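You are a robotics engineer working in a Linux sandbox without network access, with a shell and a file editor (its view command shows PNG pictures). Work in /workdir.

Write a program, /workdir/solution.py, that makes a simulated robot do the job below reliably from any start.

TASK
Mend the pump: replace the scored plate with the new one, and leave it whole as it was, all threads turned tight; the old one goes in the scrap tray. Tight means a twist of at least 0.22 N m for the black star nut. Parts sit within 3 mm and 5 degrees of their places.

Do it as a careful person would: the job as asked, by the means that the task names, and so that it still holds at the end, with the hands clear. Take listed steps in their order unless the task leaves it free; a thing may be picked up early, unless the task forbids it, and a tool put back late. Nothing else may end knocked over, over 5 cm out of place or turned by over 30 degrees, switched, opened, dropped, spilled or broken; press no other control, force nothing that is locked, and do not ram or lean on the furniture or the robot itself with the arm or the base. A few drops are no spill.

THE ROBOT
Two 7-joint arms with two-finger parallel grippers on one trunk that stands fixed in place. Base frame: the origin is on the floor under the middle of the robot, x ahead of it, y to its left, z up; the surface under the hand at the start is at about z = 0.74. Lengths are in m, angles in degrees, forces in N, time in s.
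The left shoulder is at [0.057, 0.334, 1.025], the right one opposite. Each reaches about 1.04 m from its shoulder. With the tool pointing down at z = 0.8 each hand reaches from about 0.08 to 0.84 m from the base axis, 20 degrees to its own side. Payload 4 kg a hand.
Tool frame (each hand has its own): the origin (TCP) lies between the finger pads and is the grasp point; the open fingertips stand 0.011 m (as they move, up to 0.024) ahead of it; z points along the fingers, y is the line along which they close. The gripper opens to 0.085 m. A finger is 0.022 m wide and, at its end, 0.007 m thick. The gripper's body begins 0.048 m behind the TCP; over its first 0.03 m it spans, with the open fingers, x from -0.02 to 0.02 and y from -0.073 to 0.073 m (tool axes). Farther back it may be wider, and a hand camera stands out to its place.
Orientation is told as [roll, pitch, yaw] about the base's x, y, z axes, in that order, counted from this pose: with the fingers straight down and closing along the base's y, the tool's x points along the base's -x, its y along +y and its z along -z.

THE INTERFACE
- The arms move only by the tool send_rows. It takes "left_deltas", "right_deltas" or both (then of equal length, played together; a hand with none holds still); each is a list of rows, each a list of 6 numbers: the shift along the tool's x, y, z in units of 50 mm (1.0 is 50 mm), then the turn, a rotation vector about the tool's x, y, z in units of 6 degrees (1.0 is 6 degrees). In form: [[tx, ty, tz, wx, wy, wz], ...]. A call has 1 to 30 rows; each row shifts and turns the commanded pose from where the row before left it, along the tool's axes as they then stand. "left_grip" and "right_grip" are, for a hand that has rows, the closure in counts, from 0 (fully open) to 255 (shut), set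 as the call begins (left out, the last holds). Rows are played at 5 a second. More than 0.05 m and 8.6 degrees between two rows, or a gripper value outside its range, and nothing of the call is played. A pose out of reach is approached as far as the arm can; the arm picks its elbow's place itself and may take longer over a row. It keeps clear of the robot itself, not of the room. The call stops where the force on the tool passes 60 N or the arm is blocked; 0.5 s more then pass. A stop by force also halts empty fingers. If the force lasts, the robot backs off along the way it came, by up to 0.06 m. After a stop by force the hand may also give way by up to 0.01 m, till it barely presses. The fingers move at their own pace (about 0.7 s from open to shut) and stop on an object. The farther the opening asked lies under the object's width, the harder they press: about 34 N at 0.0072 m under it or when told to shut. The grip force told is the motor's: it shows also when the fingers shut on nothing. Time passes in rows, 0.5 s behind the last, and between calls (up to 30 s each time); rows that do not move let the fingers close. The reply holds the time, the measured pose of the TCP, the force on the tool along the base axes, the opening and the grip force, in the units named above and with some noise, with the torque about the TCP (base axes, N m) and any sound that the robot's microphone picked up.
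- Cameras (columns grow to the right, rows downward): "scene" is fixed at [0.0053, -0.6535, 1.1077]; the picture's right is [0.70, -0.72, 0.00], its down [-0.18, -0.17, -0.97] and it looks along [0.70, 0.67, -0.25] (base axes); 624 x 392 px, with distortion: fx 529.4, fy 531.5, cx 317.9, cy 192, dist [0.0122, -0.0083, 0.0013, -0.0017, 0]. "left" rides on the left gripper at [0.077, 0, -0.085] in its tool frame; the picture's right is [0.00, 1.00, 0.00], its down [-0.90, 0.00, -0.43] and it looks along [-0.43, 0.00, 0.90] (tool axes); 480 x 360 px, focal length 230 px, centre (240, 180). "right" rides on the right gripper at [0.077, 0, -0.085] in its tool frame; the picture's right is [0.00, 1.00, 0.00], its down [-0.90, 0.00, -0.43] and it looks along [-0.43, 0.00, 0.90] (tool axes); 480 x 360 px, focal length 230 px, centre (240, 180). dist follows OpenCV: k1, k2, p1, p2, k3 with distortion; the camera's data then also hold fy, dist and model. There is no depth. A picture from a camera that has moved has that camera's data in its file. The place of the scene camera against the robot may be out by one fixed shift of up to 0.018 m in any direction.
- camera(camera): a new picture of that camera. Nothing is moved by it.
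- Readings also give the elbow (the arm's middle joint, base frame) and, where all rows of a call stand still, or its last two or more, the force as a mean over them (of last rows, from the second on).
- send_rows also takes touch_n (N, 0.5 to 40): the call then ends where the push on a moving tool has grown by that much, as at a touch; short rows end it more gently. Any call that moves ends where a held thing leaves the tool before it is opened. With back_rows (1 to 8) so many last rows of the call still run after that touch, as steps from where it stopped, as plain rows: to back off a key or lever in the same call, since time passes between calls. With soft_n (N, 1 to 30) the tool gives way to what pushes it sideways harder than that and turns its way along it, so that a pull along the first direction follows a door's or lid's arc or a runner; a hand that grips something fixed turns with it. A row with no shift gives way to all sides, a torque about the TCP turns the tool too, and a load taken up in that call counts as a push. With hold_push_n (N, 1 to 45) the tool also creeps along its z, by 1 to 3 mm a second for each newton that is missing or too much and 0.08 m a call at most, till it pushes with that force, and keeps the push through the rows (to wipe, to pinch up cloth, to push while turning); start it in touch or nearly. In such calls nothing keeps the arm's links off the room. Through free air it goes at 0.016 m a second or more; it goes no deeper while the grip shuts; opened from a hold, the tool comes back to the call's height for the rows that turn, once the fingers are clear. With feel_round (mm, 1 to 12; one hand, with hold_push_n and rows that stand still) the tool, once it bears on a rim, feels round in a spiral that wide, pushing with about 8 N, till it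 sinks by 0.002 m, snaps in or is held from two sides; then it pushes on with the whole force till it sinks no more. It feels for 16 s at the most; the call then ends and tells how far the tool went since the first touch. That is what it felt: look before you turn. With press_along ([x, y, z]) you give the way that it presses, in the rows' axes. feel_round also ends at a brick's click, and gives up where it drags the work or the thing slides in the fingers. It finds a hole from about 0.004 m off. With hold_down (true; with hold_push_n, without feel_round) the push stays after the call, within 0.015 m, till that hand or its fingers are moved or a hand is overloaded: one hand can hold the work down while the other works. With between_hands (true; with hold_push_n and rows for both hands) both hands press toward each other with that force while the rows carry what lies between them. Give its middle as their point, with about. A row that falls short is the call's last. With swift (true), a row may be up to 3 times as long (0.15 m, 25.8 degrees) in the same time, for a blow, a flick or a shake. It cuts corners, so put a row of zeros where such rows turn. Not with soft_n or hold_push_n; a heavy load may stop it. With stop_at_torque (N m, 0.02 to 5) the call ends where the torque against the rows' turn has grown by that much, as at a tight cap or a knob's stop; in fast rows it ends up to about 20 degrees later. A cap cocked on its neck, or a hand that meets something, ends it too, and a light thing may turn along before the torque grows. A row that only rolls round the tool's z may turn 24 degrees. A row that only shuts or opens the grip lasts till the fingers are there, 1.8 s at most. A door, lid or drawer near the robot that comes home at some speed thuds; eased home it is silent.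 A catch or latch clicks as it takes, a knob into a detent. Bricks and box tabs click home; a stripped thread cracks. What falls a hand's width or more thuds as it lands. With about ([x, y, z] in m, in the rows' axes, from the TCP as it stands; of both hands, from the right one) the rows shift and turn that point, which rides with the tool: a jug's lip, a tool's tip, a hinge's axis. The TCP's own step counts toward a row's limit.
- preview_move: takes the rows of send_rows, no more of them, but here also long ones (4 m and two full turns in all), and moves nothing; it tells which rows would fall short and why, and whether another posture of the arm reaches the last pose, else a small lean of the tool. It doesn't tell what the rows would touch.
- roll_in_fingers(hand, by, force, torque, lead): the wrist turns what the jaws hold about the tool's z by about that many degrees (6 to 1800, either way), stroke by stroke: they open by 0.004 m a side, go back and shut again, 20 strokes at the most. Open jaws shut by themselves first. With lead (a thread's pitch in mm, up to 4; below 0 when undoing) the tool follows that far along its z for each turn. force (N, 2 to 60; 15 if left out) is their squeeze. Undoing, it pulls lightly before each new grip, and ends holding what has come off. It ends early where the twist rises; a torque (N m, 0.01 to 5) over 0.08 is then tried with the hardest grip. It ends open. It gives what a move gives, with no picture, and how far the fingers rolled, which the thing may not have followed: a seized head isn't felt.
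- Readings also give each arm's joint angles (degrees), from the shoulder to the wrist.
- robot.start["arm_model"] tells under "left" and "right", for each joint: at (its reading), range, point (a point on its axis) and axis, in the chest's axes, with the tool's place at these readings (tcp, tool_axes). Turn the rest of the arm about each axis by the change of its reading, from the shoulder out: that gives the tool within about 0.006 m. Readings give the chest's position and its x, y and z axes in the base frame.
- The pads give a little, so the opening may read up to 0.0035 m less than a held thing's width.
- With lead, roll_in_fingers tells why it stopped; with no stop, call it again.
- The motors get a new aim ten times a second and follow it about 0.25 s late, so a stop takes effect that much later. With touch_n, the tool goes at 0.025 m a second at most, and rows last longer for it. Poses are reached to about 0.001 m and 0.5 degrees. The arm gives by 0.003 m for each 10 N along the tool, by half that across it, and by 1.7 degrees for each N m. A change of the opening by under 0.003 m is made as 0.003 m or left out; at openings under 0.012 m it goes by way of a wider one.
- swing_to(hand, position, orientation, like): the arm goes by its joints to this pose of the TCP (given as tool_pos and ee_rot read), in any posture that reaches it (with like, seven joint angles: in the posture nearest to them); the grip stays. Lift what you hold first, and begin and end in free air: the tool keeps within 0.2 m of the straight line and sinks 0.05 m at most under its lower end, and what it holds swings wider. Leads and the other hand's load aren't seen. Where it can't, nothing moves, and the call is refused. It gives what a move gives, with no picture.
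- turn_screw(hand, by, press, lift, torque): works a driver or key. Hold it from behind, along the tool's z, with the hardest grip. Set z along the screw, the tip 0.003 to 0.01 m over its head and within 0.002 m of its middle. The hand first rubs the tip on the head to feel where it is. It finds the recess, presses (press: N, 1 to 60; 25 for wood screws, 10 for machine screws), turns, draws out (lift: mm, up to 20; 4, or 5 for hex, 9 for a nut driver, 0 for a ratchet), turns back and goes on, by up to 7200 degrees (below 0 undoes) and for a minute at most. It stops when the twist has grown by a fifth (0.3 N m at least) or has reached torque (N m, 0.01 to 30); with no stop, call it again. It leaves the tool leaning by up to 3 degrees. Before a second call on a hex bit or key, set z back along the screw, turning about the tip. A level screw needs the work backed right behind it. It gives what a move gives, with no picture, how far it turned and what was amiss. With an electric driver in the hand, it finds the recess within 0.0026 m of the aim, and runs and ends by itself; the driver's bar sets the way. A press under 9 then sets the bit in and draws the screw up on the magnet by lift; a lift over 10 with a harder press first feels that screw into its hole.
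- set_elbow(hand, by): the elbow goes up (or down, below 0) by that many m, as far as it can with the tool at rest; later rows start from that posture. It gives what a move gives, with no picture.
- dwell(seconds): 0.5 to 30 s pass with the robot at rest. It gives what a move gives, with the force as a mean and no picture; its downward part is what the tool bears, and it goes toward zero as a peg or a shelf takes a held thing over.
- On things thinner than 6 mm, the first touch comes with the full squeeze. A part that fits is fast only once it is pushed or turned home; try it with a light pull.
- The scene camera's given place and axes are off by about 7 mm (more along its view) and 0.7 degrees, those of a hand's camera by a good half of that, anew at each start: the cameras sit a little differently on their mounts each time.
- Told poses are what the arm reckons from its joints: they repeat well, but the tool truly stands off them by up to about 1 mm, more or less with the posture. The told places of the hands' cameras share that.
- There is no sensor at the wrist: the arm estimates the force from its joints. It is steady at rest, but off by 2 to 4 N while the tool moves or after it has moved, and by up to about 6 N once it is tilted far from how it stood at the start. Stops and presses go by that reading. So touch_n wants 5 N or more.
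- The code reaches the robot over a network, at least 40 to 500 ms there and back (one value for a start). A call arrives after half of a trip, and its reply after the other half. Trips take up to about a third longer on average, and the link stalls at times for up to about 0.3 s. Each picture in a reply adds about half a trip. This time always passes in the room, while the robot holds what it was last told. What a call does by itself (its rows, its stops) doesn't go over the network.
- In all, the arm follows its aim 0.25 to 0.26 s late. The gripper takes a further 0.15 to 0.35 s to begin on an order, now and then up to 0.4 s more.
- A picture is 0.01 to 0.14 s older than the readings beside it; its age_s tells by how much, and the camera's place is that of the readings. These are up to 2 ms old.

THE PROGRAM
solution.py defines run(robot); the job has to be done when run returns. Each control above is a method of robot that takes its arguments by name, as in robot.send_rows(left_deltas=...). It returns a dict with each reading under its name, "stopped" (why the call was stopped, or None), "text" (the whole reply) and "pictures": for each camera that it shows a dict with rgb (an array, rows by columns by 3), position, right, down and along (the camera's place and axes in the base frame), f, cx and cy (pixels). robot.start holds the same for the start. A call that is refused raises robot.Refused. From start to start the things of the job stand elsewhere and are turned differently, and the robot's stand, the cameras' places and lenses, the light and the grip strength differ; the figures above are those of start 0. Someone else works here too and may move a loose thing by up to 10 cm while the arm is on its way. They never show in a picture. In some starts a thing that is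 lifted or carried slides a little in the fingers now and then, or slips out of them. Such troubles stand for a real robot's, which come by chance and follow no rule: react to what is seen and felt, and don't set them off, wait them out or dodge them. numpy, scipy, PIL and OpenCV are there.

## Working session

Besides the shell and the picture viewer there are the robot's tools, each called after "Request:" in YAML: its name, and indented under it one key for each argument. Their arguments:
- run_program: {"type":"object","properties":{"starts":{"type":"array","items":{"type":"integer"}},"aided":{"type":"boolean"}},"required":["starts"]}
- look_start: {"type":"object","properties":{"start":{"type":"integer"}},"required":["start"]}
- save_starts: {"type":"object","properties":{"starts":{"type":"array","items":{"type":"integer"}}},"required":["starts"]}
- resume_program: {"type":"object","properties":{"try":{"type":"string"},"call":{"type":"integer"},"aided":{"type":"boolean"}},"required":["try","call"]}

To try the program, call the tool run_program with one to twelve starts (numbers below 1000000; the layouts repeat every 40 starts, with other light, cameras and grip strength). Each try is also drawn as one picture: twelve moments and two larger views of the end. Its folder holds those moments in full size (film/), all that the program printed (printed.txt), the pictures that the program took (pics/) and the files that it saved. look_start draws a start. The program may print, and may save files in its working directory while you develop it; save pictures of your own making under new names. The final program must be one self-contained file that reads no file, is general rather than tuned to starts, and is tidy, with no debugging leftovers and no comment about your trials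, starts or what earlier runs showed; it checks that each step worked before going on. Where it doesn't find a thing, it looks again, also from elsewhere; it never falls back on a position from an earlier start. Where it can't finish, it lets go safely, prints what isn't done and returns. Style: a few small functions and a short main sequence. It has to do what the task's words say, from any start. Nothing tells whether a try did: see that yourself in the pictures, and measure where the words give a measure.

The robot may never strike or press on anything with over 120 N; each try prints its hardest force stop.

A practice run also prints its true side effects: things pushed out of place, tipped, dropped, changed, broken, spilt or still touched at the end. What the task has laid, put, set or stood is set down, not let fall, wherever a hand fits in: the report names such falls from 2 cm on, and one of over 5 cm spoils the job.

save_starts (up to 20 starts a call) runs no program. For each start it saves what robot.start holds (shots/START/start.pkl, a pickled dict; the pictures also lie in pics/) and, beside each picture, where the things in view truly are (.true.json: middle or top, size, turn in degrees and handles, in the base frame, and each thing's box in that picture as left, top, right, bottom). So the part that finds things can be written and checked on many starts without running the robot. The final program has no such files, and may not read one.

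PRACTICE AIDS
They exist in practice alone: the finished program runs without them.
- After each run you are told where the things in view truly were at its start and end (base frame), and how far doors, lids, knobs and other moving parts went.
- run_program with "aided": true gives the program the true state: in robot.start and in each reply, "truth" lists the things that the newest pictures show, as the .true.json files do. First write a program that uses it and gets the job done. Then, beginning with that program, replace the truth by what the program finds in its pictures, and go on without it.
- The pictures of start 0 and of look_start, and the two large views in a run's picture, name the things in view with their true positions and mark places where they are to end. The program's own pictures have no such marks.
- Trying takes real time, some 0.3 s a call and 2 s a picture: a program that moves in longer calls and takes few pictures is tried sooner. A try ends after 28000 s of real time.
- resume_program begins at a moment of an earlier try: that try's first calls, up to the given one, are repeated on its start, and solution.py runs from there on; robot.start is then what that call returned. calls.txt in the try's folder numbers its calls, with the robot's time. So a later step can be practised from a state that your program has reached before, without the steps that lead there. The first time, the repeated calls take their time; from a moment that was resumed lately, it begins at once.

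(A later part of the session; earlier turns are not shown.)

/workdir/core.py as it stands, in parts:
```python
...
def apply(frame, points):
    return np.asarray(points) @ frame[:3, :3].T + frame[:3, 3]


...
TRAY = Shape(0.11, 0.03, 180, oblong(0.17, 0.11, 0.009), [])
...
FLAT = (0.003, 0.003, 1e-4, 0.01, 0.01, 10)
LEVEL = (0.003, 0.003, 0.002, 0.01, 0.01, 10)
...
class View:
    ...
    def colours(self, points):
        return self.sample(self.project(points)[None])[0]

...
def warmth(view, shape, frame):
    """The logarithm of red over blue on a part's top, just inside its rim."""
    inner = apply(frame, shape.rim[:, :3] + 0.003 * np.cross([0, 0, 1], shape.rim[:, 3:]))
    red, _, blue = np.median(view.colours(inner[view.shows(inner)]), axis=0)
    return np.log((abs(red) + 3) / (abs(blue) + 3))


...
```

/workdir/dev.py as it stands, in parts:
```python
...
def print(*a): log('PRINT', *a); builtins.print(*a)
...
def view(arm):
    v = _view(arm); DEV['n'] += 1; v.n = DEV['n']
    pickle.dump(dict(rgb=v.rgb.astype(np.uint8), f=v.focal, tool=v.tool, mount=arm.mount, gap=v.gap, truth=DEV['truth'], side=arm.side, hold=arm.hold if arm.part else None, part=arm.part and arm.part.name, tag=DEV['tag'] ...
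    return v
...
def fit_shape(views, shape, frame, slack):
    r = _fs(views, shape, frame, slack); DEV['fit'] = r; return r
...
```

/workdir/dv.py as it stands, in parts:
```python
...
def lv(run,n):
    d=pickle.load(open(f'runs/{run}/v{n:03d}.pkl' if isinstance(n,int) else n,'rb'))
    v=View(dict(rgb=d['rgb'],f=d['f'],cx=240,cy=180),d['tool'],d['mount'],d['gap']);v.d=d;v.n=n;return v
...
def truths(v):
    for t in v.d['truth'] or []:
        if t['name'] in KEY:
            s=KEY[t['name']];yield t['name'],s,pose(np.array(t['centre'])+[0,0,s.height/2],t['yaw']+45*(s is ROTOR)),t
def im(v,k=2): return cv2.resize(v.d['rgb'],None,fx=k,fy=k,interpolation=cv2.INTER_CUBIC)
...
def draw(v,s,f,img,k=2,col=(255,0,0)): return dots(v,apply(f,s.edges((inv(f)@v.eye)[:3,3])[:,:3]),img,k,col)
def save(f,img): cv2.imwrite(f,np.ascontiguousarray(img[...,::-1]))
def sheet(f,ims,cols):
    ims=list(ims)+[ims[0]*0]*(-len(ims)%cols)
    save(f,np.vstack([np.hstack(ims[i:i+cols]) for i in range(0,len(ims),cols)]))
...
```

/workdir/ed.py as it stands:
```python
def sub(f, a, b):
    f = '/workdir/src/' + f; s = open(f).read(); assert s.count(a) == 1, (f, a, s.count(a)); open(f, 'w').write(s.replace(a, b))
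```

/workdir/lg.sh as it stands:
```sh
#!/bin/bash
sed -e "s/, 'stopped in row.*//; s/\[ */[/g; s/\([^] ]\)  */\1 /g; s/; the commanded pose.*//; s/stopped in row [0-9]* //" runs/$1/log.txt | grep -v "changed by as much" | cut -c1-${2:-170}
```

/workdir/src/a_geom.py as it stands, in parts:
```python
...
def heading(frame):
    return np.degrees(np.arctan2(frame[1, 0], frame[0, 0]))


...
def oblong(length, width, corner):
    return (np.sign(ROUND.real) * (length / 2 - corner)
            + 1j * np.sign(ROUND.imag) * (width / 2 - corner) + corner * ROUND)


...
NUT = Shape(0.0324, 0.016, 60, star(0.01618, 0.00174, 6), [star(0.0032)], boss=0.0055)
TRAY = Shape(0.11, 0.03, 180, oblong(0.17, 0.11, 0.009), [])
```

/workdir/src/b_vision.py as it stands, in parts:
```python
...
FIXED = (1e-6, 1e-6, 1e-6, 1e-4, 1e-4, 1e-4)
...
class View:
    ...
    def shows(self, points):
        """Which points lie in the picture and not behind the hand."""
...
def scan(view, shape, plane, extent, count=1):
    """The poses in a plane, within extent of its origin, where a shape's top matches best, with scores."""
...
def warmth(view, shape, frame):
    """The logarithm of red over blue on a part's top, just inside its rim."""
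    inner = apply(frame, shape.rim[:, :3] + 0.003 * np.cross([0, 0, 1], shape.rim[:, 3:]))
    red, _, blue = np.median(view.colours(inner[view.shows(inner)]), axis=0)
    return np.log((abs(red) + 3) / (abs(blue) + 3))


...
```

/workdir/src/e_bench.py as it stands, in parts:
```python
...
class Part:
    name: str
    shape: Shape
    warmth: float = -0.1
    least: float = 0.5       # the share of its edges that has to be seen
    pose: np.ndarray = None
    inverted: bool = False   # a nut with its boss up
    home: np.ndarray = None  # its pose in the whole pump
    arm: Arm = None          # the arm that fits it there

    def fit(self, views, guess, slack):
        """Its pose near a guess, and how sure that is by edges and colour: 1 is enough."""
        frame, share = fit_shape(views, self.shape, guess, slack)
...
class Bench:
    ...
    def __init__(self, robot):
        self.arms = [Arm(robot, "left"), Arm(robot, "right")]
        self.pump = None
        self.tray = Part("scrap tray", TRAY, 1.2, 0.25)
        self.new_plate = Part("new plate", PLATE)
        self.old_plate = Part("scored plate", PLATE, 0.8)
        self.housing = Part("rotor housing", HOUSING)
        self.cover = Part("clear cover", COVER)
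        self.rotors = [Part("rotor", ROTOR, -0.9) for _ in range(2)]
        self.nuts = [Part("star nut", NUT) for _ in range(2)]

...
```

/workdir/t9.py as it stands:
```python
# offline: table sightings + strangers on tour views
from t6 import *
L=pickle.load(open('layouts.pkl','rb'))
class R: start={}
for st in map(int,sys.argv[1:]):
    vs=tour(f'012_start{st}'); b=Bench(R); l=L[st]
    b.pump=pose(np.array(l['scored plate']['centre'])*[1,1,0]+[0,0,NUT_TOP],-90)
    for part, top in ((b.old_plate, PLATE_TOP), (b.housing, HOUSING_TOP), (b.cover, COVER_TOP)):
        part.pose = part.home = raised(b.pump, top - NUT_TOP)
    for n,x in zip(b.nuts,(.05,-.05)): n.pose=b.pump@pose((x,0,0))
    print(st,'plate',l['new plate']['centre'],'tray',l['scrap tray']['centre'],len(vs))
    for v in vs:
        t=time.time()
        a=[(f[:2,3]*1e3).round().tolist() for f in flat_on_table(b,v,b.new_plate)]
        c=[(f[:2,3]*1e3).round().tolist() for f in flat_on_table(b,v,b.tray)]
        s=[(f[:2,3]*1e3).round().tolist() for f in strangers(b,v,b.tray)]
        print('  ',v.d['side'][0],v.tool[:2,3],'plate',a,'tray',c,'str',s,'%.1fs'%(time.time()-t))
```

```bash
cd /workdir; ./lg.sh 016_start0 200 | head -50; echo; ./lg.sh 016_start28 200 | head -130
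```

```text
[12 c10] > fit_mount share 0.95
[12 c10] > calibrate left True [2.2 -1.7 1.2] [-0.7 -1.2 -0.4]
[26 c20] > fit_mount share 0.92
[26 c20] > calibrate right True [1.3 -0.2 1. ] [0.2 -0.6 -0.1]
[38 c26]   * set_elbow {'hand': 'left', 'by': 0.3} {}
[47 c32] > measure_pump None None [0.67, 1.7]
[91 c59]   * set_elbow {'hand': 'right', 'by': 0.3} {}
[105 c66] > measure_pump left [690.1 71.1 870.3] y-89.9 t0.0 [1.08, 1.81]
[105 c66] search new plate
[111 c70]  > strangers v12 []
[131 c81]  > look left new plate True v15 [512.9 180.1 750. ] y77.4 t1.0 inv0 sure [1.56, 2.0, 1.91, 1.9, 1.56, 2.0, 1.92, 1.91] err[0.9 1.1 -0. ]
[131 c81] > search [512.9 180.1 750. ] y77.4 t1.0 inv0 err[0.9 1.1 -0. ]
[131 c81] search scrap tray
[150 c93]  > look right scrap tray False v18 [691.4 -203.8 770. ] y106.7 t0.0 inv0 sure [0.0, 0.0, 0.0, 0.0, 0.0, 0.0, 0.0, 0.0] err[-0.6 -0.8 -0. ]
[150 c93]  > strangers v16 [[690.0, -198.0]]
[166 c104]  > look right scrap tray False v21 [693.2 -203.2 770. ] y106.8 t0.0 inv0 sure [0.0, 0.0, 0.0, 0.0, 0.0, 0.0, 0.0, 0.0] err[1.2 -0.2 -0. ]
[166 c104]  > strangers v19 [[691.0, -198.0]]
[182 c115]  > look right scrap tray False v24 [693.6 -203.6 770. ] y106.8 t0.0 inv0 sure [0.0, 0.0, 0.0, 0.0, 0.0, 0.0, 0.0, 0.0] err[1.6 -0.6 -0. ]
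[182 c115]  > strangers v22 [[693.0, -206.0]]
[189 c119]  > strangers v25 []
[195 c123]  > strangers v26 []
[202 c127]  > strangers v27 []
[229 c140]  > look right scrap tray False v30 [696.1 -202.6 770. ] y106.1 t0.0 inv0 sure [0.0, 0.0, 0.0, 0.0, 0.0, 0.0, 0.0, 0.0] err[4.1 0.4 -0. ]
[229 c140]  > strangers v28 []
[240 c145] Traceback (most recent call last):
  File "solution.py", line 1209, in run
    try: _run(Spy(robot))
         ~~~~^^^^^^^^^^^^
  File "solution.py", line 1113, in run
    survey(bench)
    ~~~~~~^^^^^^^
  File "solution.py", line 825, in survey
    search(bench, bench.tray, pose((0, -0.3, 0)) @ bench.pump)
    ~~~~~~^^^^^^^^^^^^^^^^^^^^^^^^^^^^^^^^^^^^^^^^^^^^^^^^^^^^
  File "solution.py", line 1162, in g
    r = f(*a, **k)
  File "solution.py", line 763, in search
    if any(look(bench, bench.nearest_arm(frame), part, frame) for frame in flat_on_table(bench, view, part)[:2]):
                                                                           ~~~~~~~~~~~~~^^^^^^^^^^^^^^^^^^^
  File "solution.py", line 727, in flat_on_table
    return [frame for frame in sightings(view, part, TABLE + part.shape.height)
                               ~~~~~~~~~^^^^^^^^^^^^^^^^^^^^^^^^^^^^^^^^^^^^^^^
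  File "solution.py", line 722, in sightings
    fits = [part.fit([view], guess, FLAT) for guess, _ in scan(view, part.shape, view.facing(top), 0.3, 8)]
            ~~~~~~~~^^^^^^^^^^^^^^^^^^^^^
  File "solution.py", line 1162, in g
    r = f(*a, **k)
  File "solution.py", line 526, in fit
    alike = share > 0 and abs(warmth(views[-1], self.shape, frame) - self.warmth) < 0.45
                              ~~~~~~^^^^^^^^^^^^^^^^^^^^^^^^^^^^^^

[12 c10] > fit_mount share 0.94
[12 c10] > calibrate left True [-3.5 -0.6 5.5] [0.3 -0.5 0.3]
[24 c20] > fit_mount share 0.94
[24 c20] > calibrate right True [2. -0.6 1.1] [-0.5 -1.2 -0.2]
[35 c26]   * set_elbow {'hand': 'left', 'by': 0.3} {}
[43 c32] > measure_pump left [640.1 120.1 871.4] y-89.9 t0.0 [1.8, 1.6]
[43 c32] search new plate
[60 c43]  > look left new plate True v6 [727.4 104. 750.9] y88.0 t0.0 inv0 sure [2.0, 2.0, 2.0, 2.0, 2.0, 2.0, 2.0, 2.0] err[0.4 1. 0.9]
[60 c43] > search [727.4 104. 750.9] y88.0 t0.0 inv0 err[0.4 1. 0.9]
[60 c43] search scrap tray
[79 c55]  > look right scrap tray False v9 [670.3 -98.1 770. ] y100.8 t0.0 inv0 sure [0.0, 0.0, 0.0, 0.0, 0.0, 0.0, 0.0, 0.0] err[0.3 1.9 -0. ]
[79 c55]  > strangers v7 []
[94 c66]  > look right scrap tray True v12 [670.2 -100.9 767.2] y-78.9 t0.0 inv0 sure [0.0, 3.12, 3.65, 3.57, 3.49, 3.65, 3.56, 3.6] err[0.2 -0.9 -2.8]
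[94 c66] > search [670.2 -100.9 767.2] y-78.9 t0.0 inv0 err[0.2 -0.9 -2.8]
[94 c66] handle star nut left None
[108 c74]  > look left star nut True v14 [640.4 70.2 870.9] y-0.1 t0.0 inv0 sure [1.75, 1.81, 1.75, 1.75, 1.75, 1.81, 1.75, 1.75] err[0.4 0.2 -0.1]
[108 c74]  pick left grip [0. 0. 9.2] y60 open 46
[177 c79]     * roll_in_fingers {'hand': 'left', 'by': -1800, 'lead': -1, 'force': 30} {'fingers rolled': -820.0, 'strokes': 5}
[250 c80]     * roll_in_fingers {'hand': 'left', 'by': -1800, 'lead': -1, 'force': 30} {'fingers rolled': -710.0, 'strokes': 5}
[321 c81]     * roll_in_fingers {'hand': 'left', 'by': -1800, 'lead': -1, 'force': 30} {'stopped': 'it has come off its thread and is still held', 'fingers rolled': -720.0, 'strokes': 5}
[334 c85]  > pick gap 32.4
[336 c86]    * set_elbow {'hand': 'left', 'by': 0.3} {}
[341 c89]  > look_in_hand v15 [1.71, 1.74] gap 32.4 [-0.1 -0.1 -9.3] y4.9 t0.9
[344 c90]  > lower above 0.5 off [0.5 -0.1] yaw 1.1 F [-2.2 1.8 1. ]
[347 c92]  > park [430.1 260.9 806.2] y-94.3 t0.8
[347 c92] handle star nut left None
[355 c99]  > look left star nut True v17 [640.2 170.1 871.8] y-0.0 t0.0 inv0 sure [1.86, 1.89, 1.89, 1.89, 1.86, 1.89, 1.89, 1.89] err[0.2 0.1 0.8]
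[355 c99]  pick left grip [0. 0. 9.2] y60 open 46
[426 c104]     * roll_in_fingers {'hand': 'left', 'by': -1800, 'lead': -1, 'force': 30} {'fingers rolled': -830.0, 'strokes': 5}
[500 c105]     * roll_in_fingers {'hand': 'left', 'by': -1800, 'lead': -1, 'force': 30} {'fingers rolled': -720.0, 'strokes': 5}
[569 c106]     * roll_in_fingers {'hand': 'left', 'by': -1800, 'lead': -1, 'force': 30} {'stopped': 'it has come off its thread and is still held', 'fingers rolled': -720.0, 'strokes': 5}
[583 c110]  > pick gap 32.1
[585 c111]    * set_elbow {'hand': 'left', 'by': 0.3} {}
[590 c114]  > look_in_hand v18 [1.72, 1.69] gap 32.1 [-0.3 -0.1 -10.1] y5.3 t1.1
[592 c115]  > lower above 1.1 off [0.5 0.2] yaw 1.1 F [-2.1 1.3 0.2]
[595 c117]  > park [530.7 261.1 807.9] y-94.6 t1.0
[595 c117] handle clear cover left None
[603 c124]  > look left clear cover True v20 [640.1 120.5 855.6] y-90.1 t0.0 inv0 sure [1.56, 1.57, 1.53, 1.56, 1.56, 1.57, 1.53, 1.56] err[0.1 0.5 0.6]
[603 c124]  pick left grip [-0. -0. 10.2] y90 open 68
[614 c131]  > pick gap 54.0
[618 c134]  > look_in_hand v21 [1.93, 1.94] gap 54.0 [-0.6 -0. -10.4] y0.0 t0.5
[621 c135]  > lower above 0.9 off [-0.3 0.2] yaw -0.0 F [-3.4 2.1 0.7]
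[624 c137]  > park [429.9 121.1 803.5] y-90.1 t0.4
[624 c137] handle rotor housing left None
[632 c144]  > look left rotor housing True v23 [640.1 120.1 843.7] y-90.1 t0.0 inv0 sure [1.72, 1.78, 1.77, 1.77, 1.72, 1.78, 1.77, 1.77] err[0.1 0.1 0.7]
[632 c144]  pick left grip [-0. 0. 4.2] y90 open 68
[643 c151]  > pick gap 54.0
[648 c154]  > look_in_hand v24 [1.74, 1.56] gap 54.0 [-0.6 0.1 -8.6] y0.0 t0.4
[651 c155]  > lower above 0.7 off [-0. -0.5] yaw 0.0 F [-2.7 1. -5. ]
[654 c157]  > park [429.8 400.8 807.3] y-90.0 t0.2
[663 c164] > find_rotors ['[640.3 103.5 842.3] y-89.8 t0.0', '[640.3 137.6 842.6] y-45.0 t0.0'] [1.83, 1.63]
[663 c164] handle rotor left None
[669 c171]  > look left rotor True v28 [640.3 103.2 842.8] y-89.8 t0.0 inv0 sure [1.79, 1.85, 1.77, 1.79, 1.79, 1.85, 1.77, 1.79] err[0.3 0.2 0.3]
[669 c171]  pick left grip [-0. -0. 8.3] y90 open 39
[679 c178]  > pick gap 31.2
[684 c181]  > look_in_hand v29 [1.77, 1.75] gap 31.2 [0.4 0. -8.6] y-0.1 t1.0
[687 c182]  > lower above 1.4 off [0.2 -0.4] yaw -0.2 F [-2.6 1.4 0.2]
[689 c184]  > park [550.2 360.8 807.6] y-90.1 t1.1
[689 c184] handle rotor left None
[698 c191]  > look left rotor True v31 [640.3 137.1 842.9] y-45.1 t0.0 inv0 sure [1.85, 1.98, 1.92, 1.92, 1.83, 1.96, 1.92, 1.92] err[0.3 0.1 0.4]
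[698 c191]  pick left grip [-0. 0. 8.3] y45 open 39
[707 c198]  > pick gap 31.2
[712 c201]  > look_in_hand v32 [1.77, 1.77] gap 31.2 [-0.4 -0. -8.3] y-0.2 t1.0
[715 c202]  > lower above 1.1 off [0.1 -0.2] yaw -0.1 F [-1. 1.4 -1. ]
[718 c204]  > park [349.5 241.6 806.9] y-89.9 t0.9
[718 c204] handle scored plate left <lambda>
[727 c211]  > look left scored plate True v34 [640.1 120. 826.4] y-90.1 t0.0 inv0 sure [1.53, 1.63, 1.52, 1.51, 1.53, 1.63, 1.52, 1.51] err[0.1 0. 1.4]
[727 c211]  pick left grip [0. -0. 12.2] y90 open 68
[738 c218]  > pick gap 54.0
[743 c221]  > look_in_hand v35 [2.0, 2.0] gap 54.0 [-0.4 0. -12.7] y-0.1 t0.5
[746 c222]  > lower above 0.9 off [-0.1 -0.4] yaw 0.1 F [-4.2 1. -0.1]
[748 c224]  > park [489.8 -59.7 803.6] y-89.8 t0.4
[748 c224] handle scored plate right lay_in_tray
[761 c232]  > look right scored plate True v37 [490.1 -59.6 749.8] y90.2 t1.0 inv0 sure [1.72, 2.0, 2.0, 2.0, 1.72, 2.0, 2.0, 2.0] err[0.1 0.4 -0.2]
[761 c232]  pick right grip [-0. 0. 12.2] y-90 open 70
[772 c239]  > pick gap 54.0
[776 c242]  > look_in_hand v38 [1.99, 1.99] gap 54.0 [-0.6 -0.1 -12.1] y0.0 t0.5
[780 c243]  > lower above 0.5 off [0.7 -0. ] yaw -0.1 F [0. -1.1 0.2]
[789 c252]  > look right scrap tray True v40 [670. -101. 767.2] y-79.0 t0.0 inv0 sure [3.47, 3.81, 3.41, 3.43, 3.47, 3.81, 3.41, 3.43] err[0. -1. -2.8]
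[796 c259]  > look right scored plate True v42 [670.3 -101.2 754. ] y-78.5 t1.0 inv0 sure [1.73, 2.0, 1.98, 1.98, 1.73, 2.0, 1.98, 1.98] err[0.3 0.8 -0. ]
[796 c259] handle new plate left seat
[811 c267]  > look left new plate True v44 [727.4 103.7 750.9] y88.0 t0.0 inv0 sure [2.0, 2.0, 2.0, 2.0, 2.0, 2.0, 2.0, 2.0] err[0.4 0.7 0.9]
[811 c267]  drag left [727.4 103.7 750.9] y88.0 t0.0
[820 c271]  > drag [752.4 103.7 750.9] y88.0 t0.0
[820 c271]  !! fetch Lost('it had to be moved for a grip')
[822 c272]  search new plate
[836 c283]   > look left new plate True v47 [752.8 102.6 751. ] y84.8 t0.0 inv0 sure [1.98, 2.0, 1.98, 1.98, 1.98, 2.0, 1.98, 1.98] err[-0.2 0.6 1. ]
[836 c283]  > search [752.8 102.6 751. ] y84.8 t0.0 inv0 err[-0.2 0.6 1. ]
[843 c290]  > look left new plate True v49 [752.8 102.4 751.5] y84.8 t0.0 inv0 sure [1.98, 2.0, 1.97, 1.98, 1.98, 2.0, 1.97, 1.98] err[-0.2 0.4 1.5]
[843 c290]  pick left grip [-30. 0. 12.2] y85 open 70
[853 c297]  > pick gap 54.3
[859 c300]  > look_in_hand v50 [1.97, 1.96] gap 54.3 [30. 0.2 -11.9] y0.6 t2.2
[862 c301]  > lower above 1.3 off [0.4 0.1] yaw 0.4 F [-1.9 1.3 1.4]
[865 c303]  > park [548.2 471. 803.9] y-90.2 t2.4
[871 c310]  > look left new plate True v52 [550.4 501. 751.4] y90.3 t0.0 inv0 sure [1.94, 1.99, 1.94, 1.94, 1.94, 1.99, 1.94, 1.94] err[0.4 -0. 1.4]
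[871 c310]  pick left grip [0. 0. 12.2] y90 open 70
[882 c317]  > pick gap 54.0
[887 c320]  > look_in_hand v53 [1.92, 1.92] gap 54.0 [-0.3 0. -12.5] y0.1 t0.7
[894 c324]  > lower above 0.6 off [0.4 -0.8] yaw -0.1 F [-1.3 0.7 0.1]
[904 c333]  > look left new plate True v55 [640.6 119.9 825.9] y89.9 t0.0 inv0 sure [1.5, 1.77, 1.41, 1.42, 1.5, 1.77, 1.41, 1.42] err[0.6 -0.1 0.9]
[904 c333] handle rotor left seat
[913 c340]  > look left rotor False v57 [350.3 239.9 757. ] y89.9 t0.0 inv0 sure [0.0, 0.0, 0.0, 0.0, 0.0, 0.0, 0.0, 0.0] err[39.3 -78.1 -0.5]
[913 c340]  !! fetch Lost('it is not where it was')
[915 c341]  search rotor
[929 c352]   > look left rotor True v60 [311.4 318.1 758.2] y5.4 t0.0 inv0 sure [1.98, 1.99, 1.98, 1.98, 1.98, 1.98, 1.98, 1.98] err[0.4 0.1 0.7]
[929 c352]  > search [311.4 318.1 758.2] y5.4 t0.0 inv0 err[0.4 0.1 0.7]
[936 c359]  > look left rotor True v62 [311.3 318.2 758.1] y5.5 t0.0 inv0 sure [1.94, 1.94, 1.96, 1.94, 1.94, 1.94, 1.96, 1.94] err[0.3 0.2 0.6]
[936 c359]  pick left grip [0. -0. 8.3] y96 open 47
[946 c366]  > pick gap 31.2
[952 c369]  > look_in_hand v63 [1.75, 1.75] gap 31.2 [-0.3 -0. -8.8] y0.1 t0.2
[957 c373]  > lower above 0.3 off [-0.1 -0.2] yaw 0.3 F [-2.5 1.1 1.2]
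[967 c382]  > look left rotor True v65 [640.7 137.5 843. ] y45.2 t0.0 inv0 sure [1.89, 1.94, 1.88, 1.88, 1.89, 1.94, 1.88, 1.88] err[0.7 0.5 0.5]
[967 c382] handle rotor left seat
[975 c389]  > look left rotor True v67 [550.6 360.1 758. ] y89.8 t0.0 inv0 sure [1.86, 2.0, 1.94, 1.89, 1.87, 1.96, 1.94, 1.89] err[0.6 0.1 0.5]
[975 c389]  pick left grip [0. 0. 8.3] y90 open 47
[985 c396]  > pick gap 31.2
[989 c399]  > look_in_hand v68 [1.73, 1.73] gap 31.2 [-0.3 -0. -8.9] y-0.2 t0.4
[995 c403]  > lower above 1.1 off [0.1 -0.2] yaw 0.1 F [-2. 2.5 0.6]
[1005 c412]  > look left rotor True v70 [640.7 103.4 843. ] y90.3 t0.0 inv0 sure [1.83, 1.89, 1.83, 1.83, 1.83, 1.89, 1.83, 1.83] err[0.7 0.4 0.5]
[1005 c412] handle rotor housing left seat
[1014 c419]  > look left rotor housing True v72 [430.4 399.7 759.2] y90.0 t0.0 inv0 sure [1.86, 1.97, 1.91, 1.91, 1.86, 1.97, 1.91, 1.91] err[0.4 -0.3 1.2]
[1014 c419]  pick left grip [0. 0. 4.2] y90 open 70
[1024 c426]  > pick gap 54.0
[1030 c429]  > look_in_hand v73 [1.73, 1.73] gap 54.0 [-0.2 0.1 -4.7] y0.2 t0.6
[1036 c433]  > lower above 0.7 off [0.5 0.4] yaw 0.1 F [-2.6 2.1 -4.4]
[1046 c442]  > look left rotor housing True v75 [640.6 120.6 844. ] y90.0 t0.0 inv0 sure [1.71, 1.81, 1.79, 1.79, 1.71, 1.8, 1.79, 1.79] err[0.6 0.6 1. ]
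[1046 c442] handle clear cover left seat
[1054 c449]  > look left clear cover True v77 [429.7 121.3 752.7] y89.9 t0.0 inv0 sure [1.79, 1.98, 1.68, 1.68, 1.79, 1.98, 1.68, 1.68] err[-0.3 0.3 0.7]
[1054 c449]  pick left grip [0. -0. 10.2] y90 open 70
[1065 c456]  > pick gap 54.0
```

```bash
cd /workdir && sed -i 's/| cut -c1/| sed -e "s\/ sure \\[\\([0-9.]*\\), \\([0-9.]*\\), \\([0-9.]*\\), \\([0-9.]*\\)[^]]*\\]\/ s\\1,\\4\/; s\/ inv0\/\/" | grep -v "strangers.*\\[\\]$\\|set_elbow\\|fit_mount\\|fingers rolled" | cut -c1/' lg.sh && ./lg.sh 016_start11 150 | grep -v "pick\|lower\|park\|look_in_hand" | head -70; ./lg.sh 016_start11 150 | tail -12; ./lg.sh 016_start2 150 | grep "tray"
```

```text
[11 c10] > calibrate left True [2.3 5.4 -0.3] [-0.3 -0.7 -0.2]
[22 c20] > calibrate right True [1. 0.6 1.2] [-0.1 -0.8 -0.2]
[38 c31] > measure_pump left [639.8 19.3 871.5] y-90.1 t0.0 [1.71, 1.77]
[38 c31] search new plate
[53 c42]  > look left new plate True v6 [643.7 200.7 751.4] y19.9 t0.0 s1.99,1.99 err[-0.3 -1.3 1.4]
[53 c42] > search [643.7 200.7 751.4] y19.9 t0.0 err[-0.3 -1.3 1.4]
[53 c42] search scrap tray
[72 c54]  > look right scrap tray False v9 [795.5 -243.3 770. ] y81.1 t0.0 s0.0,0.0 err[2.5 -0.3 -0. ]
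[83 c65]  > look right scrap tray False v12 [791.1 -245. 770. ] y83.7 t0.0 s0.0,0.0 err[-1.9 -2. -0. ]
[96 c76]  > look right scrap tray False v15 [790. -246.8 770. ] y82.6 t0.0 s0.0,0.0 err[-3. -3.8 -0. ]
[120 c92]  > look right scrap tray False v19 [795. -244.8 770. ] y81.2 t0.0 s0.0,0.0 err[2. -1.8 -0. ]
[164 c121]  inspect scrap tray [639.5 -90.7 871.5] y-90.1 t0.0
[177 c129]  > inspect True
[177 c129] > search [733.1 -163.6 845.2] y94.1 t13.7 err[-59.9 79.4 75.2]
[177 c129] handle star nut left None
[206 c137]  > look left star nut True v30 [639.9 -30.5 871.7] y-0.1 t0.0 s1.65,1.65 err[-0.1 -0.5 0.7]
[446 c155] handle star nut left None
[457 c163]  > look left star nut True v33 [640.4 69.8 870.8] y-0.0 t0.0 s1.77,1.79 err[0.4 -0.2 -0.2]
[697 c181] handle clear cover left None
[704 c188]  > look left clear cover True v36 [639.9 19.4 855.9] y-90.2 t0.0 s1.25,1.05 err[-0.1 -0.6 0.9]
[725 c201] handle rotor housing left None
[734 c208]  > look left rotor housing True v39 [639.8 19.3 843.5] y-90.2 t0.0 s1.71,1.74 err[-0.2 -0.7 0.5]
[763 c228] > find_rotors ['[640. 2.3 843.5] y-90.0 t0.0', '[640.2 36.4 843.2] y-45.3 t0.0'] [1.87, 1.66]
[763 c228] handle rotor left None
[769 c235]  > look left rotor True v44 [639.7 2. 843.6] y-90.1 t0.0 s1.67,1.67 err[-0.3 -1. 1.1]
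[788 c248] handle rotor left None
[797 c255]  > look left rotor True v47 [639.7 36.1 843.4] y-45.1 t0.0 s1.73,1.81 err[-0.3 -0.9 0.9]
[815 c268] handle scored plate right lay_in_tray
[829 c276]  > look right scored plate True v50 [639.2 19.6 825.1] y-89.8 t0.0 s1.22,1.35 err[-0.8 -0.4 0.1]
[867 c301]  > look right scrap tray False v54 [733.1 -163.6 845.2] y94.1 t13.7 s0.0,0.0 err[-59.9 79.4 75.2]
[867 c301]  search scrap tray
[878 c312]   > look right scrap tray False v57 [791.5 -244.3 770. ] y83.5 t0.0 s0.0,0.0 err[-1.5 -1.3 -0. ]
[892 c323]   > look right scrap tray False v60 [794.6 -245.3 770. ] y81.1 t0.0 s0.0,0.0 err[1.6 -2.3 -0. ]
[908 c334]   > look right scrap tray False v63 [795.2 -243.6 770. ] y81.0 t0.0 s0.0,0.0 err[2.2 -0.6 -0. ]
[928 c349]   > look right scrap tray False v67 [790.2 -247.1 770. ] y81.8 t0.0 s0.0,0.0 err[-2.8 -4.1 -0. ]
[972 c378]   inspect scrap tray [639.5 -90.7 871.5] y-90.1 t0.0
[985 c386]   > inspect True
[985 c386]  > search [724.6 -159. 866. ] y155.9 t29.6 err[-68.4 84. 96. ]
[1023 c393]  > look right scored plate True v78 [429.3 -161.7 749.6] y-89.9 t0.8 s1.62,1.88 err[-0.7 -0.7 -0.4]
[1061 c418]  > look right scrap tray False v82 [724.6 -159. 866. ] y155.9 t29.6 s0.0,0.0 err[-68.4 84. 96. ]
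[1061 c418]  search scrap tray
[1073 c429]   > look right scrap tray False v85 [790.6 -244.5 770. ] y83.1 t0.0 s0.0,0.0 err[-2.4 -1.5 -0. ]
[1088 c440]   > look right scrap tray False v88 [795. -245. 770.] y81.2 t0.0 s0.0,0.0 err[2. -2. -0.]
[1103 c451]   > look right scrap tray False v91 [795.6 -243.2 770. ] y80.9 t0.0 s0.0,0.0 err[2.6 -0.2 -0. ]
[1124 c466]   > look right scrap tray False v95 [790.8 -243.6 770. ] y81.3 t0.0 s0.0,0.0 err[-2.2 -0.6 -0. ]
[1167 c495]   inspect scrap tray [639.5 -90.7 871.5] y-90.1 t0.0
[1180 c503]   > inspect True
[1180 c503]  > search [722.7 -157.7 868.7] y155.7 t30.1 err[-70.3 85.3 98.7]
[1218 c510]  > look right scored plate True v106 [430.3 -162. 750.1] y-90.1 t0.0 s1.6,1.74 err[-0.7 -1. 0.1]
[1256 c535]  > look right scrap tray False v110 [722.7 -157.7 868.7] y155.7 t30.1 s0.0,0.0 err[-70.3 85.3 98.7]
[1256 c535]  search scrap tray
[1267 c546]   > look right scrap tray False v113 [791.2 -244.4 770. ] y83.1 t0.0 s0.0,0.0 err[-1.8 -1.4 -0. ]
[1282 c557]   > look right scrap tray False v116 [794.7 -244.7 770. ] y81.2 t0.0 s0.0,0.0 err[1.7 -1.7 -0. ]
[1297 c568]   > look right scrap tray False v119 [794.9 -243.7 770. ] y81.0 t0.0 s0.0,0.0 err[1.9 -0.7 -0. ]
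[1319 c584]   > look right scrap tray False v123 [791.5 -243.2 770. ] y79.7 t0.0 s0.0,0.0 err[-1.5 -0.2 0. ]
[1362 c613]   inspect scrap tray [639.5 -90.7 871.5] y-90.1 t0.0
[1375 c621]   > inspect True
[1375 c621]  > search [725.8 -159.3 864.9] y156.0 t29.6 err[-67.2 83.7 94.9]
[1413 c628]  > look right scored plate True v134 [429.9 -161. 750.2] y-89.9 t0.0 s1.91,2.0 err[-1.1 -1. 0.2]
[1450 c653]  > look right scrap tray False v138 [725.8 -159.3 864.9] y156.0 t29.6 s0.0,0.0 err[-67.2 83.7 94.9]
[1450 c653]  search scrap tray
[1462 c664]   > look right scrap tray False v141 [791.1 -244.6 770. ] y83.3 t0.0 s0.0,0.0 err[-1.9 -1.6 -0. ]
[1477 c675]   > look right scrap tray False v144 [794.2 -245.1 770. ] y81.0 t0.0 s0.0,0.0 err[1.2 -2.1 -0. ]
[1492 c686]   > look right scrap tray False v147 [795.4 -243. 770. ] y81.2 t0.0 s0.0,0.0 err[2.4 0. -0. ]
[1512 c701]   > look right scrap tray False v151 [789.7 -246.8 770. ] y81.4 t0.0 s0.0,0.0 err[-3.3 -3.8 -0. ]
[1555 c730]   inspect scrap tray [639.5 -90.7 871.5] y-90.1 t0.0
[1568 c738]   > inspect True
[1568 c738]  > search [729.1 -160.8 860.2] y148.9 t29.5 err[-63.9 82.2 90.2]
[1606 c745]  > look right scored plate True v162 [429.8 -161.2 749.6] y-90.2 t0.9 s1.7,1.98 err[-0.2 -0.2 -0.4]
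[1643 c770]  > look right scrap tray False v166 [729.1 -160.8 860.2] y148.9 t29.5 s0.0,0.0 err[-63.9 82.2 90.2]
[2666 c1392]  > look right scored plate True v320 [746.2 -178.6 750.1] y116.6 t0.0 s1.93,1.95 err[-0.8 -0.6 0.1]
[2666 c1392]  pick right grip [0. 0. 12.2] y-63 open 70
[2675 c1399]  > pick gap 53.9
[2680 c1402]  > look_in_hand v321 [1.96, 1.96] gap 53.9 [-1. 0. -12.4] y-0.3 t0.3
[2683 c1403]  > lower above 14.7 off [3.9 -0.2] yaw 0.6 F [-0.5 1.8 0.4]
[2691 c1407]  > look_in_hand v322 [1.98, 1.98] gap 53.9 [-1. -0. -12.4] y-0.2 t0.8
[2694 c1408]  > lower above -0.1 off [0.2 -0.5] yaw 0.3 F [-0.4 2.9 1. ]
[2697 c1410]  > park [429.2 -162.4 803.1] y90.5 t0.7
[2706 c1417]  > look right scrap tray True v324 [862.5 -296.5 765. ] y38.7 t0.0 s2.24,1.69 err[-1.5 -2.5 -5. ]
[2706 c1417]  !! handle Failed('the scored plate could not be put in its place')
[2706 c1417] PRINT Not done: the scored plate could not be put in its place.
[2713 c1419] END
[65 c42] search scrap tray
[87 c54]  > look right scrap tray True v9 [590. -231.1 766.4] y55.7 t1.1 s0.0,3.56 err[2. -0.1 -3.6]
[739 c194] handle scored plate right lay_in_tray
[786 c222]  > look right scrap tray True v34 [589.5 -231. 766.8] y55.7 t0.0 s3.65,3.6 err[1.5 -0. -3.2]
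```

```bash
cd /workdir && python3 dv.py 016_start0 17 18 20 21 23 24 29 30
```

```text
(no output)
```

View /workdir/v/a.png

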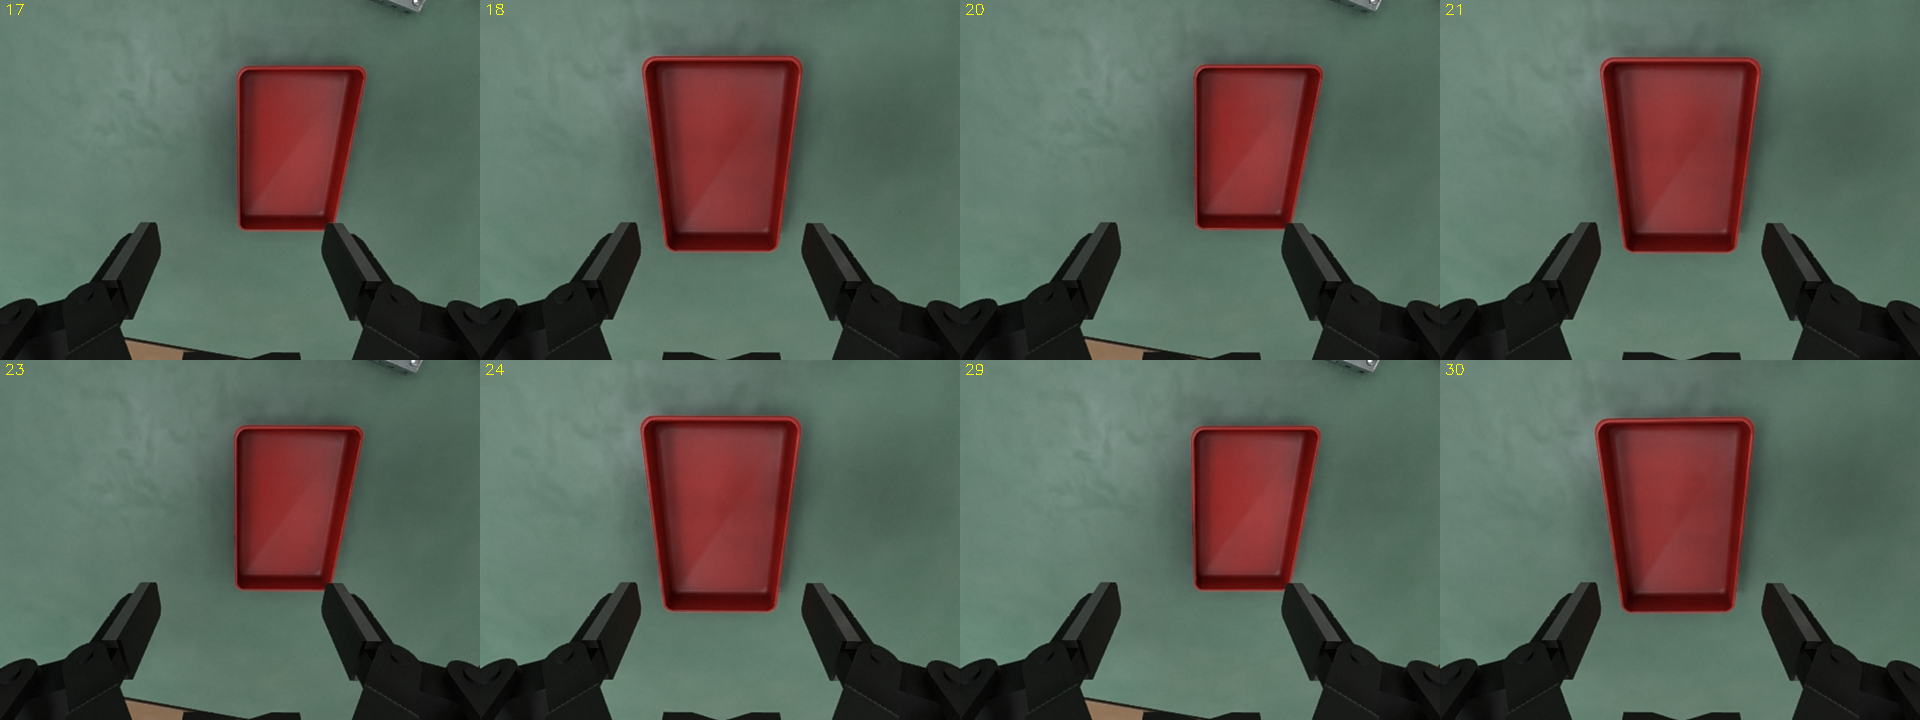

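```bash
cd /workdir && cat > t10.py <<'E'
from dv import *
for run,ns in (('016_start0',(18,21,24,30)),('016_start11',(9,12,15,19,324)),('016_start2',(9,34)),('016_start28',(9,12,40))):
  for n in ns:
    vs=[lv(run,n-1),lv(run,n)]
    T=[f for nm,s,f,t in truths(vs[1]) if s is TRAY][0]
    out=[]
    for sl in (FLAT,LEVEL):
        f,sh=fit_shape(vs,TRAY,T,sl); out.append(f"{(f-T)[:3,3]*1e3} sh{sh:.2f} w{warmth(vs[1],TRAY,f):.2f}")
    mid=vs[1].colours(apply(T,TRAY.core))
    r,g,b=np.median(mid,axis=0)
    print(run,n,*out,'core',r,g,b)
v=lv('016_start0',18);T=[f for nm,s,f,t in truths(v) if s is TRAY][0]
save('v/a.png',draw(v,TRAY,T,im(v,4),4,(255,255,0))[180:1060,560:1400])
E
python3 t10.py
```

```text
016_start0 18 [-0.05 -0.37 -0.17] sh0.77 w1.58 [ 0.03 -0.41 -0.87] sh0.79 w1.76 core 121.15564 50.69224 50.121468
016_start0 21 [ 0.   -0.42 -0.13] sh0.82 w1.58 [ 0.11 -0.4  -0.87] sh0.82 w1.79 core 122.0612 50.04689 50.210297
016_start0 24 [ 0.19 -0.35 -0.1 ] sh0.77 w1.59 [ 0.23 -0.33 -0.71] sh0.77 w1.81 core 124.49712 51.993134 51.10392
016_start0 30 [-0.12 -0.35 -0.11] sh0.75 w1.56 [-0.15 -0.29 -0.99] sh0.72 w1.80 core 119.85315 50.107548 49.91772
016_start11 9 [-1.35 -0.97 -0.17] sh0.65 w1.53 [-0.71 -1.02 -3.86] sh0.71 w1.79 core 150.87912 69.102615 68.00345
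016_start11 12 [-1.28 -0.76 -0.17] sh0.64 w1.46 [-0.34 -1.6  -4.  ] sh0.79 w1.74 core 151.9881 68.48825 66.520294
016_start11 15 [-1.25 -0.8  -0.19] sh0.62 w1.50 [-0.56 -0.86 -2.89] sh0.75 w1.76 core 151.21744 67.44841 66.315186
016_start11 19 [-1.31 -0.81 -0.18] sh0.67 w1.47 [-0.56 -1.57 -3.82] sh0.82 w1.76 core 152.46002 69.496635 67.59329
016_start11 324 [-1.82 -0.62 -0.16] sh0.61 w1.43 [-1.51 -1.36 -4.01] sh0.85 w1.82 core 167.43756 78.155136 77.1364
016_start2 9 [-0.    0.16 -0.07] sh0.77 w1.58 [ 1.2   0.59 -3.06] sh0.78 w1.70 core 152.56573 78.65792 79.91615
016_start2 34 [ 0.07  0.15 -0.08] sh0.73 w1.61 [ 0.54  0.78 -2.44] sh0.72 w1.71 core 135.70047 76.51954 76.99373
016_start28 9 [ 0.66 -0.8  -0.14] sh0.70 w1.50 [ 0.13 -1.01 -2.8 ] sh0.88 w1.65 core 173.29672 73.550285 71.59042
016_start28 12 [ 0.69 -0.72 -0.14] sh0.64 w1.42 [ 0.15 -0.95 -2.8 ] sh0.86 w1.61 core 182.54512 78.30768 76.00087
016_start28 40 [ 0.63 -0.7  -0.16] sh0.66 w1.46 [ 0.07 -0.97 -2.72] sh0.85 w1.60 core 158.28287 71.40762 69.93126
```

View /workdir/v/a.png

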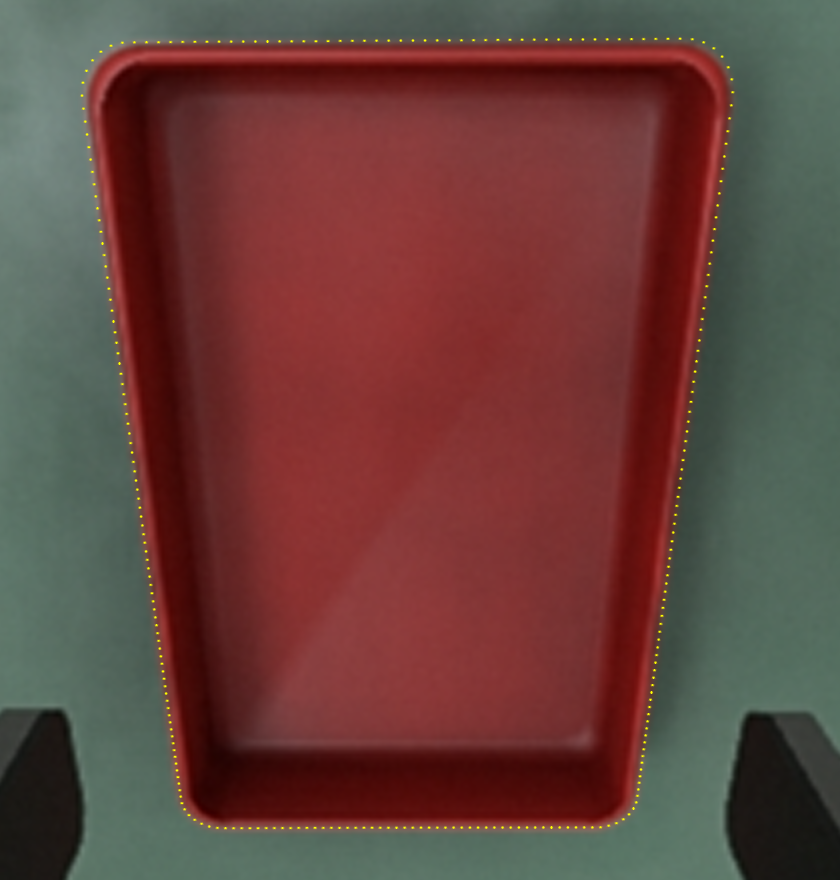

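```bash
cd /workdir && python3 - <<'E'
from ed import sub
sub('a_geom.py','oblong(0.17, 0.11, 0.009)','oblong(0.1686, 0.1086, 0.01)')
sub('b_vision.py','''    red, _, blue = np.median(view.colours(inner[view.shows(inner)]), axis=0)
''','''    shown = view.shows(inner)
    red, _, blue = np.median(view.colours(inner[shown] if shown.any() else inner), axis=0)
''')
sub('e_bench.py','''    warmth: float = -0.1
''','''    warmth: tuple = (-0.55, 0.35)
''')
sub('e_bench.py','''        alike = share > 0 and abs(warmth(views[-1], self.shape, frame) - self.warmth) < 0.45
''','''        alike = self.warmth[0] < warmth(views[-1], self.shape, frame) < self.warmth[1]
''')
sub('e_bench.py','TRAY, 1.2, 0.25)','TRAY, (0.7, 4), 0.4)')
sub('e_bench.py','PLATE, 0.8)','PLATE, (0.35, 1.25))')
sub('e_bench.py','ROTOR, -0.9)','ROTOR, (-3, -0.45))')
E
./build.sh dev.py; python3 t10.py | cut -c1-110; python3 t9.py 4 31 | grep -o "^   [lr] [^p]*\|tray \[[^s]*" | paste - - | grep -v "tray \[\]"; cat > t11.py <<'E'
from dv import *
ims=[]
for n in (3,10):
  vs=[lv('016_start0',n-1),lv('016_start0',n)]
  for nm,s,T,t in truths(vs[1]):
    if s is NUT:
        g=scan(vs[1],NUT,T,0.012)[0][0]
        f,sh=fit_shape(vs,NUT,g,LEVEL); print(n,(g-T)[:3,3]*1e3,heading(g),(f-T)[:3,3]*1e3,heading(f),sh,[fit_shape([v],NUT,f,FIXED)[1] for v in vs])
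  ims+=[im(v,2) for v in vs]
sheet('v/a.png',ims,2)
E
python3 t11.py
```

```text
016_start0 18 [ 0.46  0.47 -0.07] sh0.66 w1.88 [ 1.1   0.52 -1.52] sh0.93 w1.85 core 121.82484 50.14346 50.001
016_start0 21 [ 0.42  0.54 -0.08] sh0.70 w1.76 [ 1.13  0.55 -1.54] sh0.92 w1.82 core 122.43648 50.234215 49.98
016_start0 24 [0.13 0.41 0.01] sh0.72 w1.90 [ 0.53  0.3  -0.67] sh0.72 w1.90 core 125.38434 51.57715 51.171886
016_start0 30 [-0.22  0.32 -0.01] sh0.70 w1.91 [ 0.98  0.19 -1.43] sh0.78 w1.87 core 120.41477 50.51403 49.678
016_start11 9 [-1.11 -0.24 -0.06] sh0.78 w1.81 [ 0.05 -1.43 -2.59] sh0.87 w1.71 core 152.11412 69.11893 67.531
016_start11 12 [-0.83 -0.26 -0.03] sh0.73 w1.82 [ 0.21 -1.46 -2.5 ] sh0.87 w1.68 core 153.68881 68.49834 66.33
016_start11 15 [-1.   -0.15 -0.04] sh0.78 w1.84 [ 0.2  -1.36 -2.47] sh0.88 w1.70 core 152.59215 68.09799 66.22
016_start11 19 [-0.92 -0.26 -0.03] sh0.68 w1.82 [ 0.13 -1.44 -2.38] sh0.87 w1.70 core 154.03331 70.00145 68.02
016_start11 324 [-1.91 -1.04 -0.06] sh0.84 w1.74 [-1.26 -0.84 -2.21] sh0.84 w1.83 core 168.48851 78.3605 77.06
016_start2 9 [ 0.02  0.44 -0.04] sh0.58 w1.71 [ 0.62  0.45 -2.19] sh0.80 w1.72 core 153.01344 80.080345 81.110
016_start2 34 [ 0.07  0.38 -0.07] sh0.56 w1.66 [ 0.33  0.11 -2.11] sh0.76 w1.66 core 136.42761 76.977196 77.82
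016_start28 9 [-0.25 -0.57 -0.11] sh0.88 w1.54 [-0.44 -0.42 -1.64] sh0.94 w1.60 core 173.22998 74.43167 72.010
016_start28 12 [-0.19 -0.51 -0.1 ] sh0.89 w1.56 [-0.28 -0.4  -1.22] sh0.91 w1.61 core 182.86746 79.04337 77.08
016_start28 40 [-0.39 -0.57 -0.11] sh0.80 w1.56 [-0.51 -0.36 -1.6 ] sh0.89 w1.57 core 154.61685 70.74208 69.18
tray [0.634, -0.307, 0.755] 12	   l [0.63 0.06] 
tray [[631.0, -306.0]] 	   r [ 0.47 -0.1 ] 
tray [[616.0, -299.0]] 	   r [ 0.7 -0.2] 
tray [[635.0, -306.0]] 	   r [ 0.63 -0.26] 
tray [[633.0, -306.0]] 	   r [ 0.47 -0.36] 
tray [[630.0, -310.0]] 	   r [ 0.66 -0.44] 
tray [[635.0, -305.0]] 	tray [0.696, -0.129, 0.755] 12
   l [0.63 0.06] 	tray [[698.0, -130.0]] 
   r [ 0.63 -0.06] 	tray [[696.0, -129.0]] 
   r [ 0.47 -0.1 ] 	tray [[696.0, -130.0]] 
   r [ 0.7 -0.2] 	tray [[694.0, -128.0]] 
   r [ 0.63 -0.26] 	tray [[695.0, -130.0]] 
3 [0. 1. 0.] -55.71428571428571 [ 0.12  1.83 -0.35] -59.83818156199754 0.85393256 [np.float32(0.8965517), np.float32(0.85555553)]
3 [0. 0. 0.] -55.71428571428571 [ 0.25  0.73 -2.04] -59.57986137182322 0.32394367 [np.float32(0.31944445), np.float32(0.8358209)]
10 [0. 2. 0.] -64.28571428571428 [ 0.45  1.63 -0.5 ] -60.42139907341658 0.7752809 [np.float32(0.7752809), np.float32(0.89431536)]
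10 [-1.  1.  0.] -55.71428571428571 [ 0.11  1.07 -0.17] -59.789069917095375 0.68421054 [np.float32(0.74157304), np.float32(0.7051282)]
```

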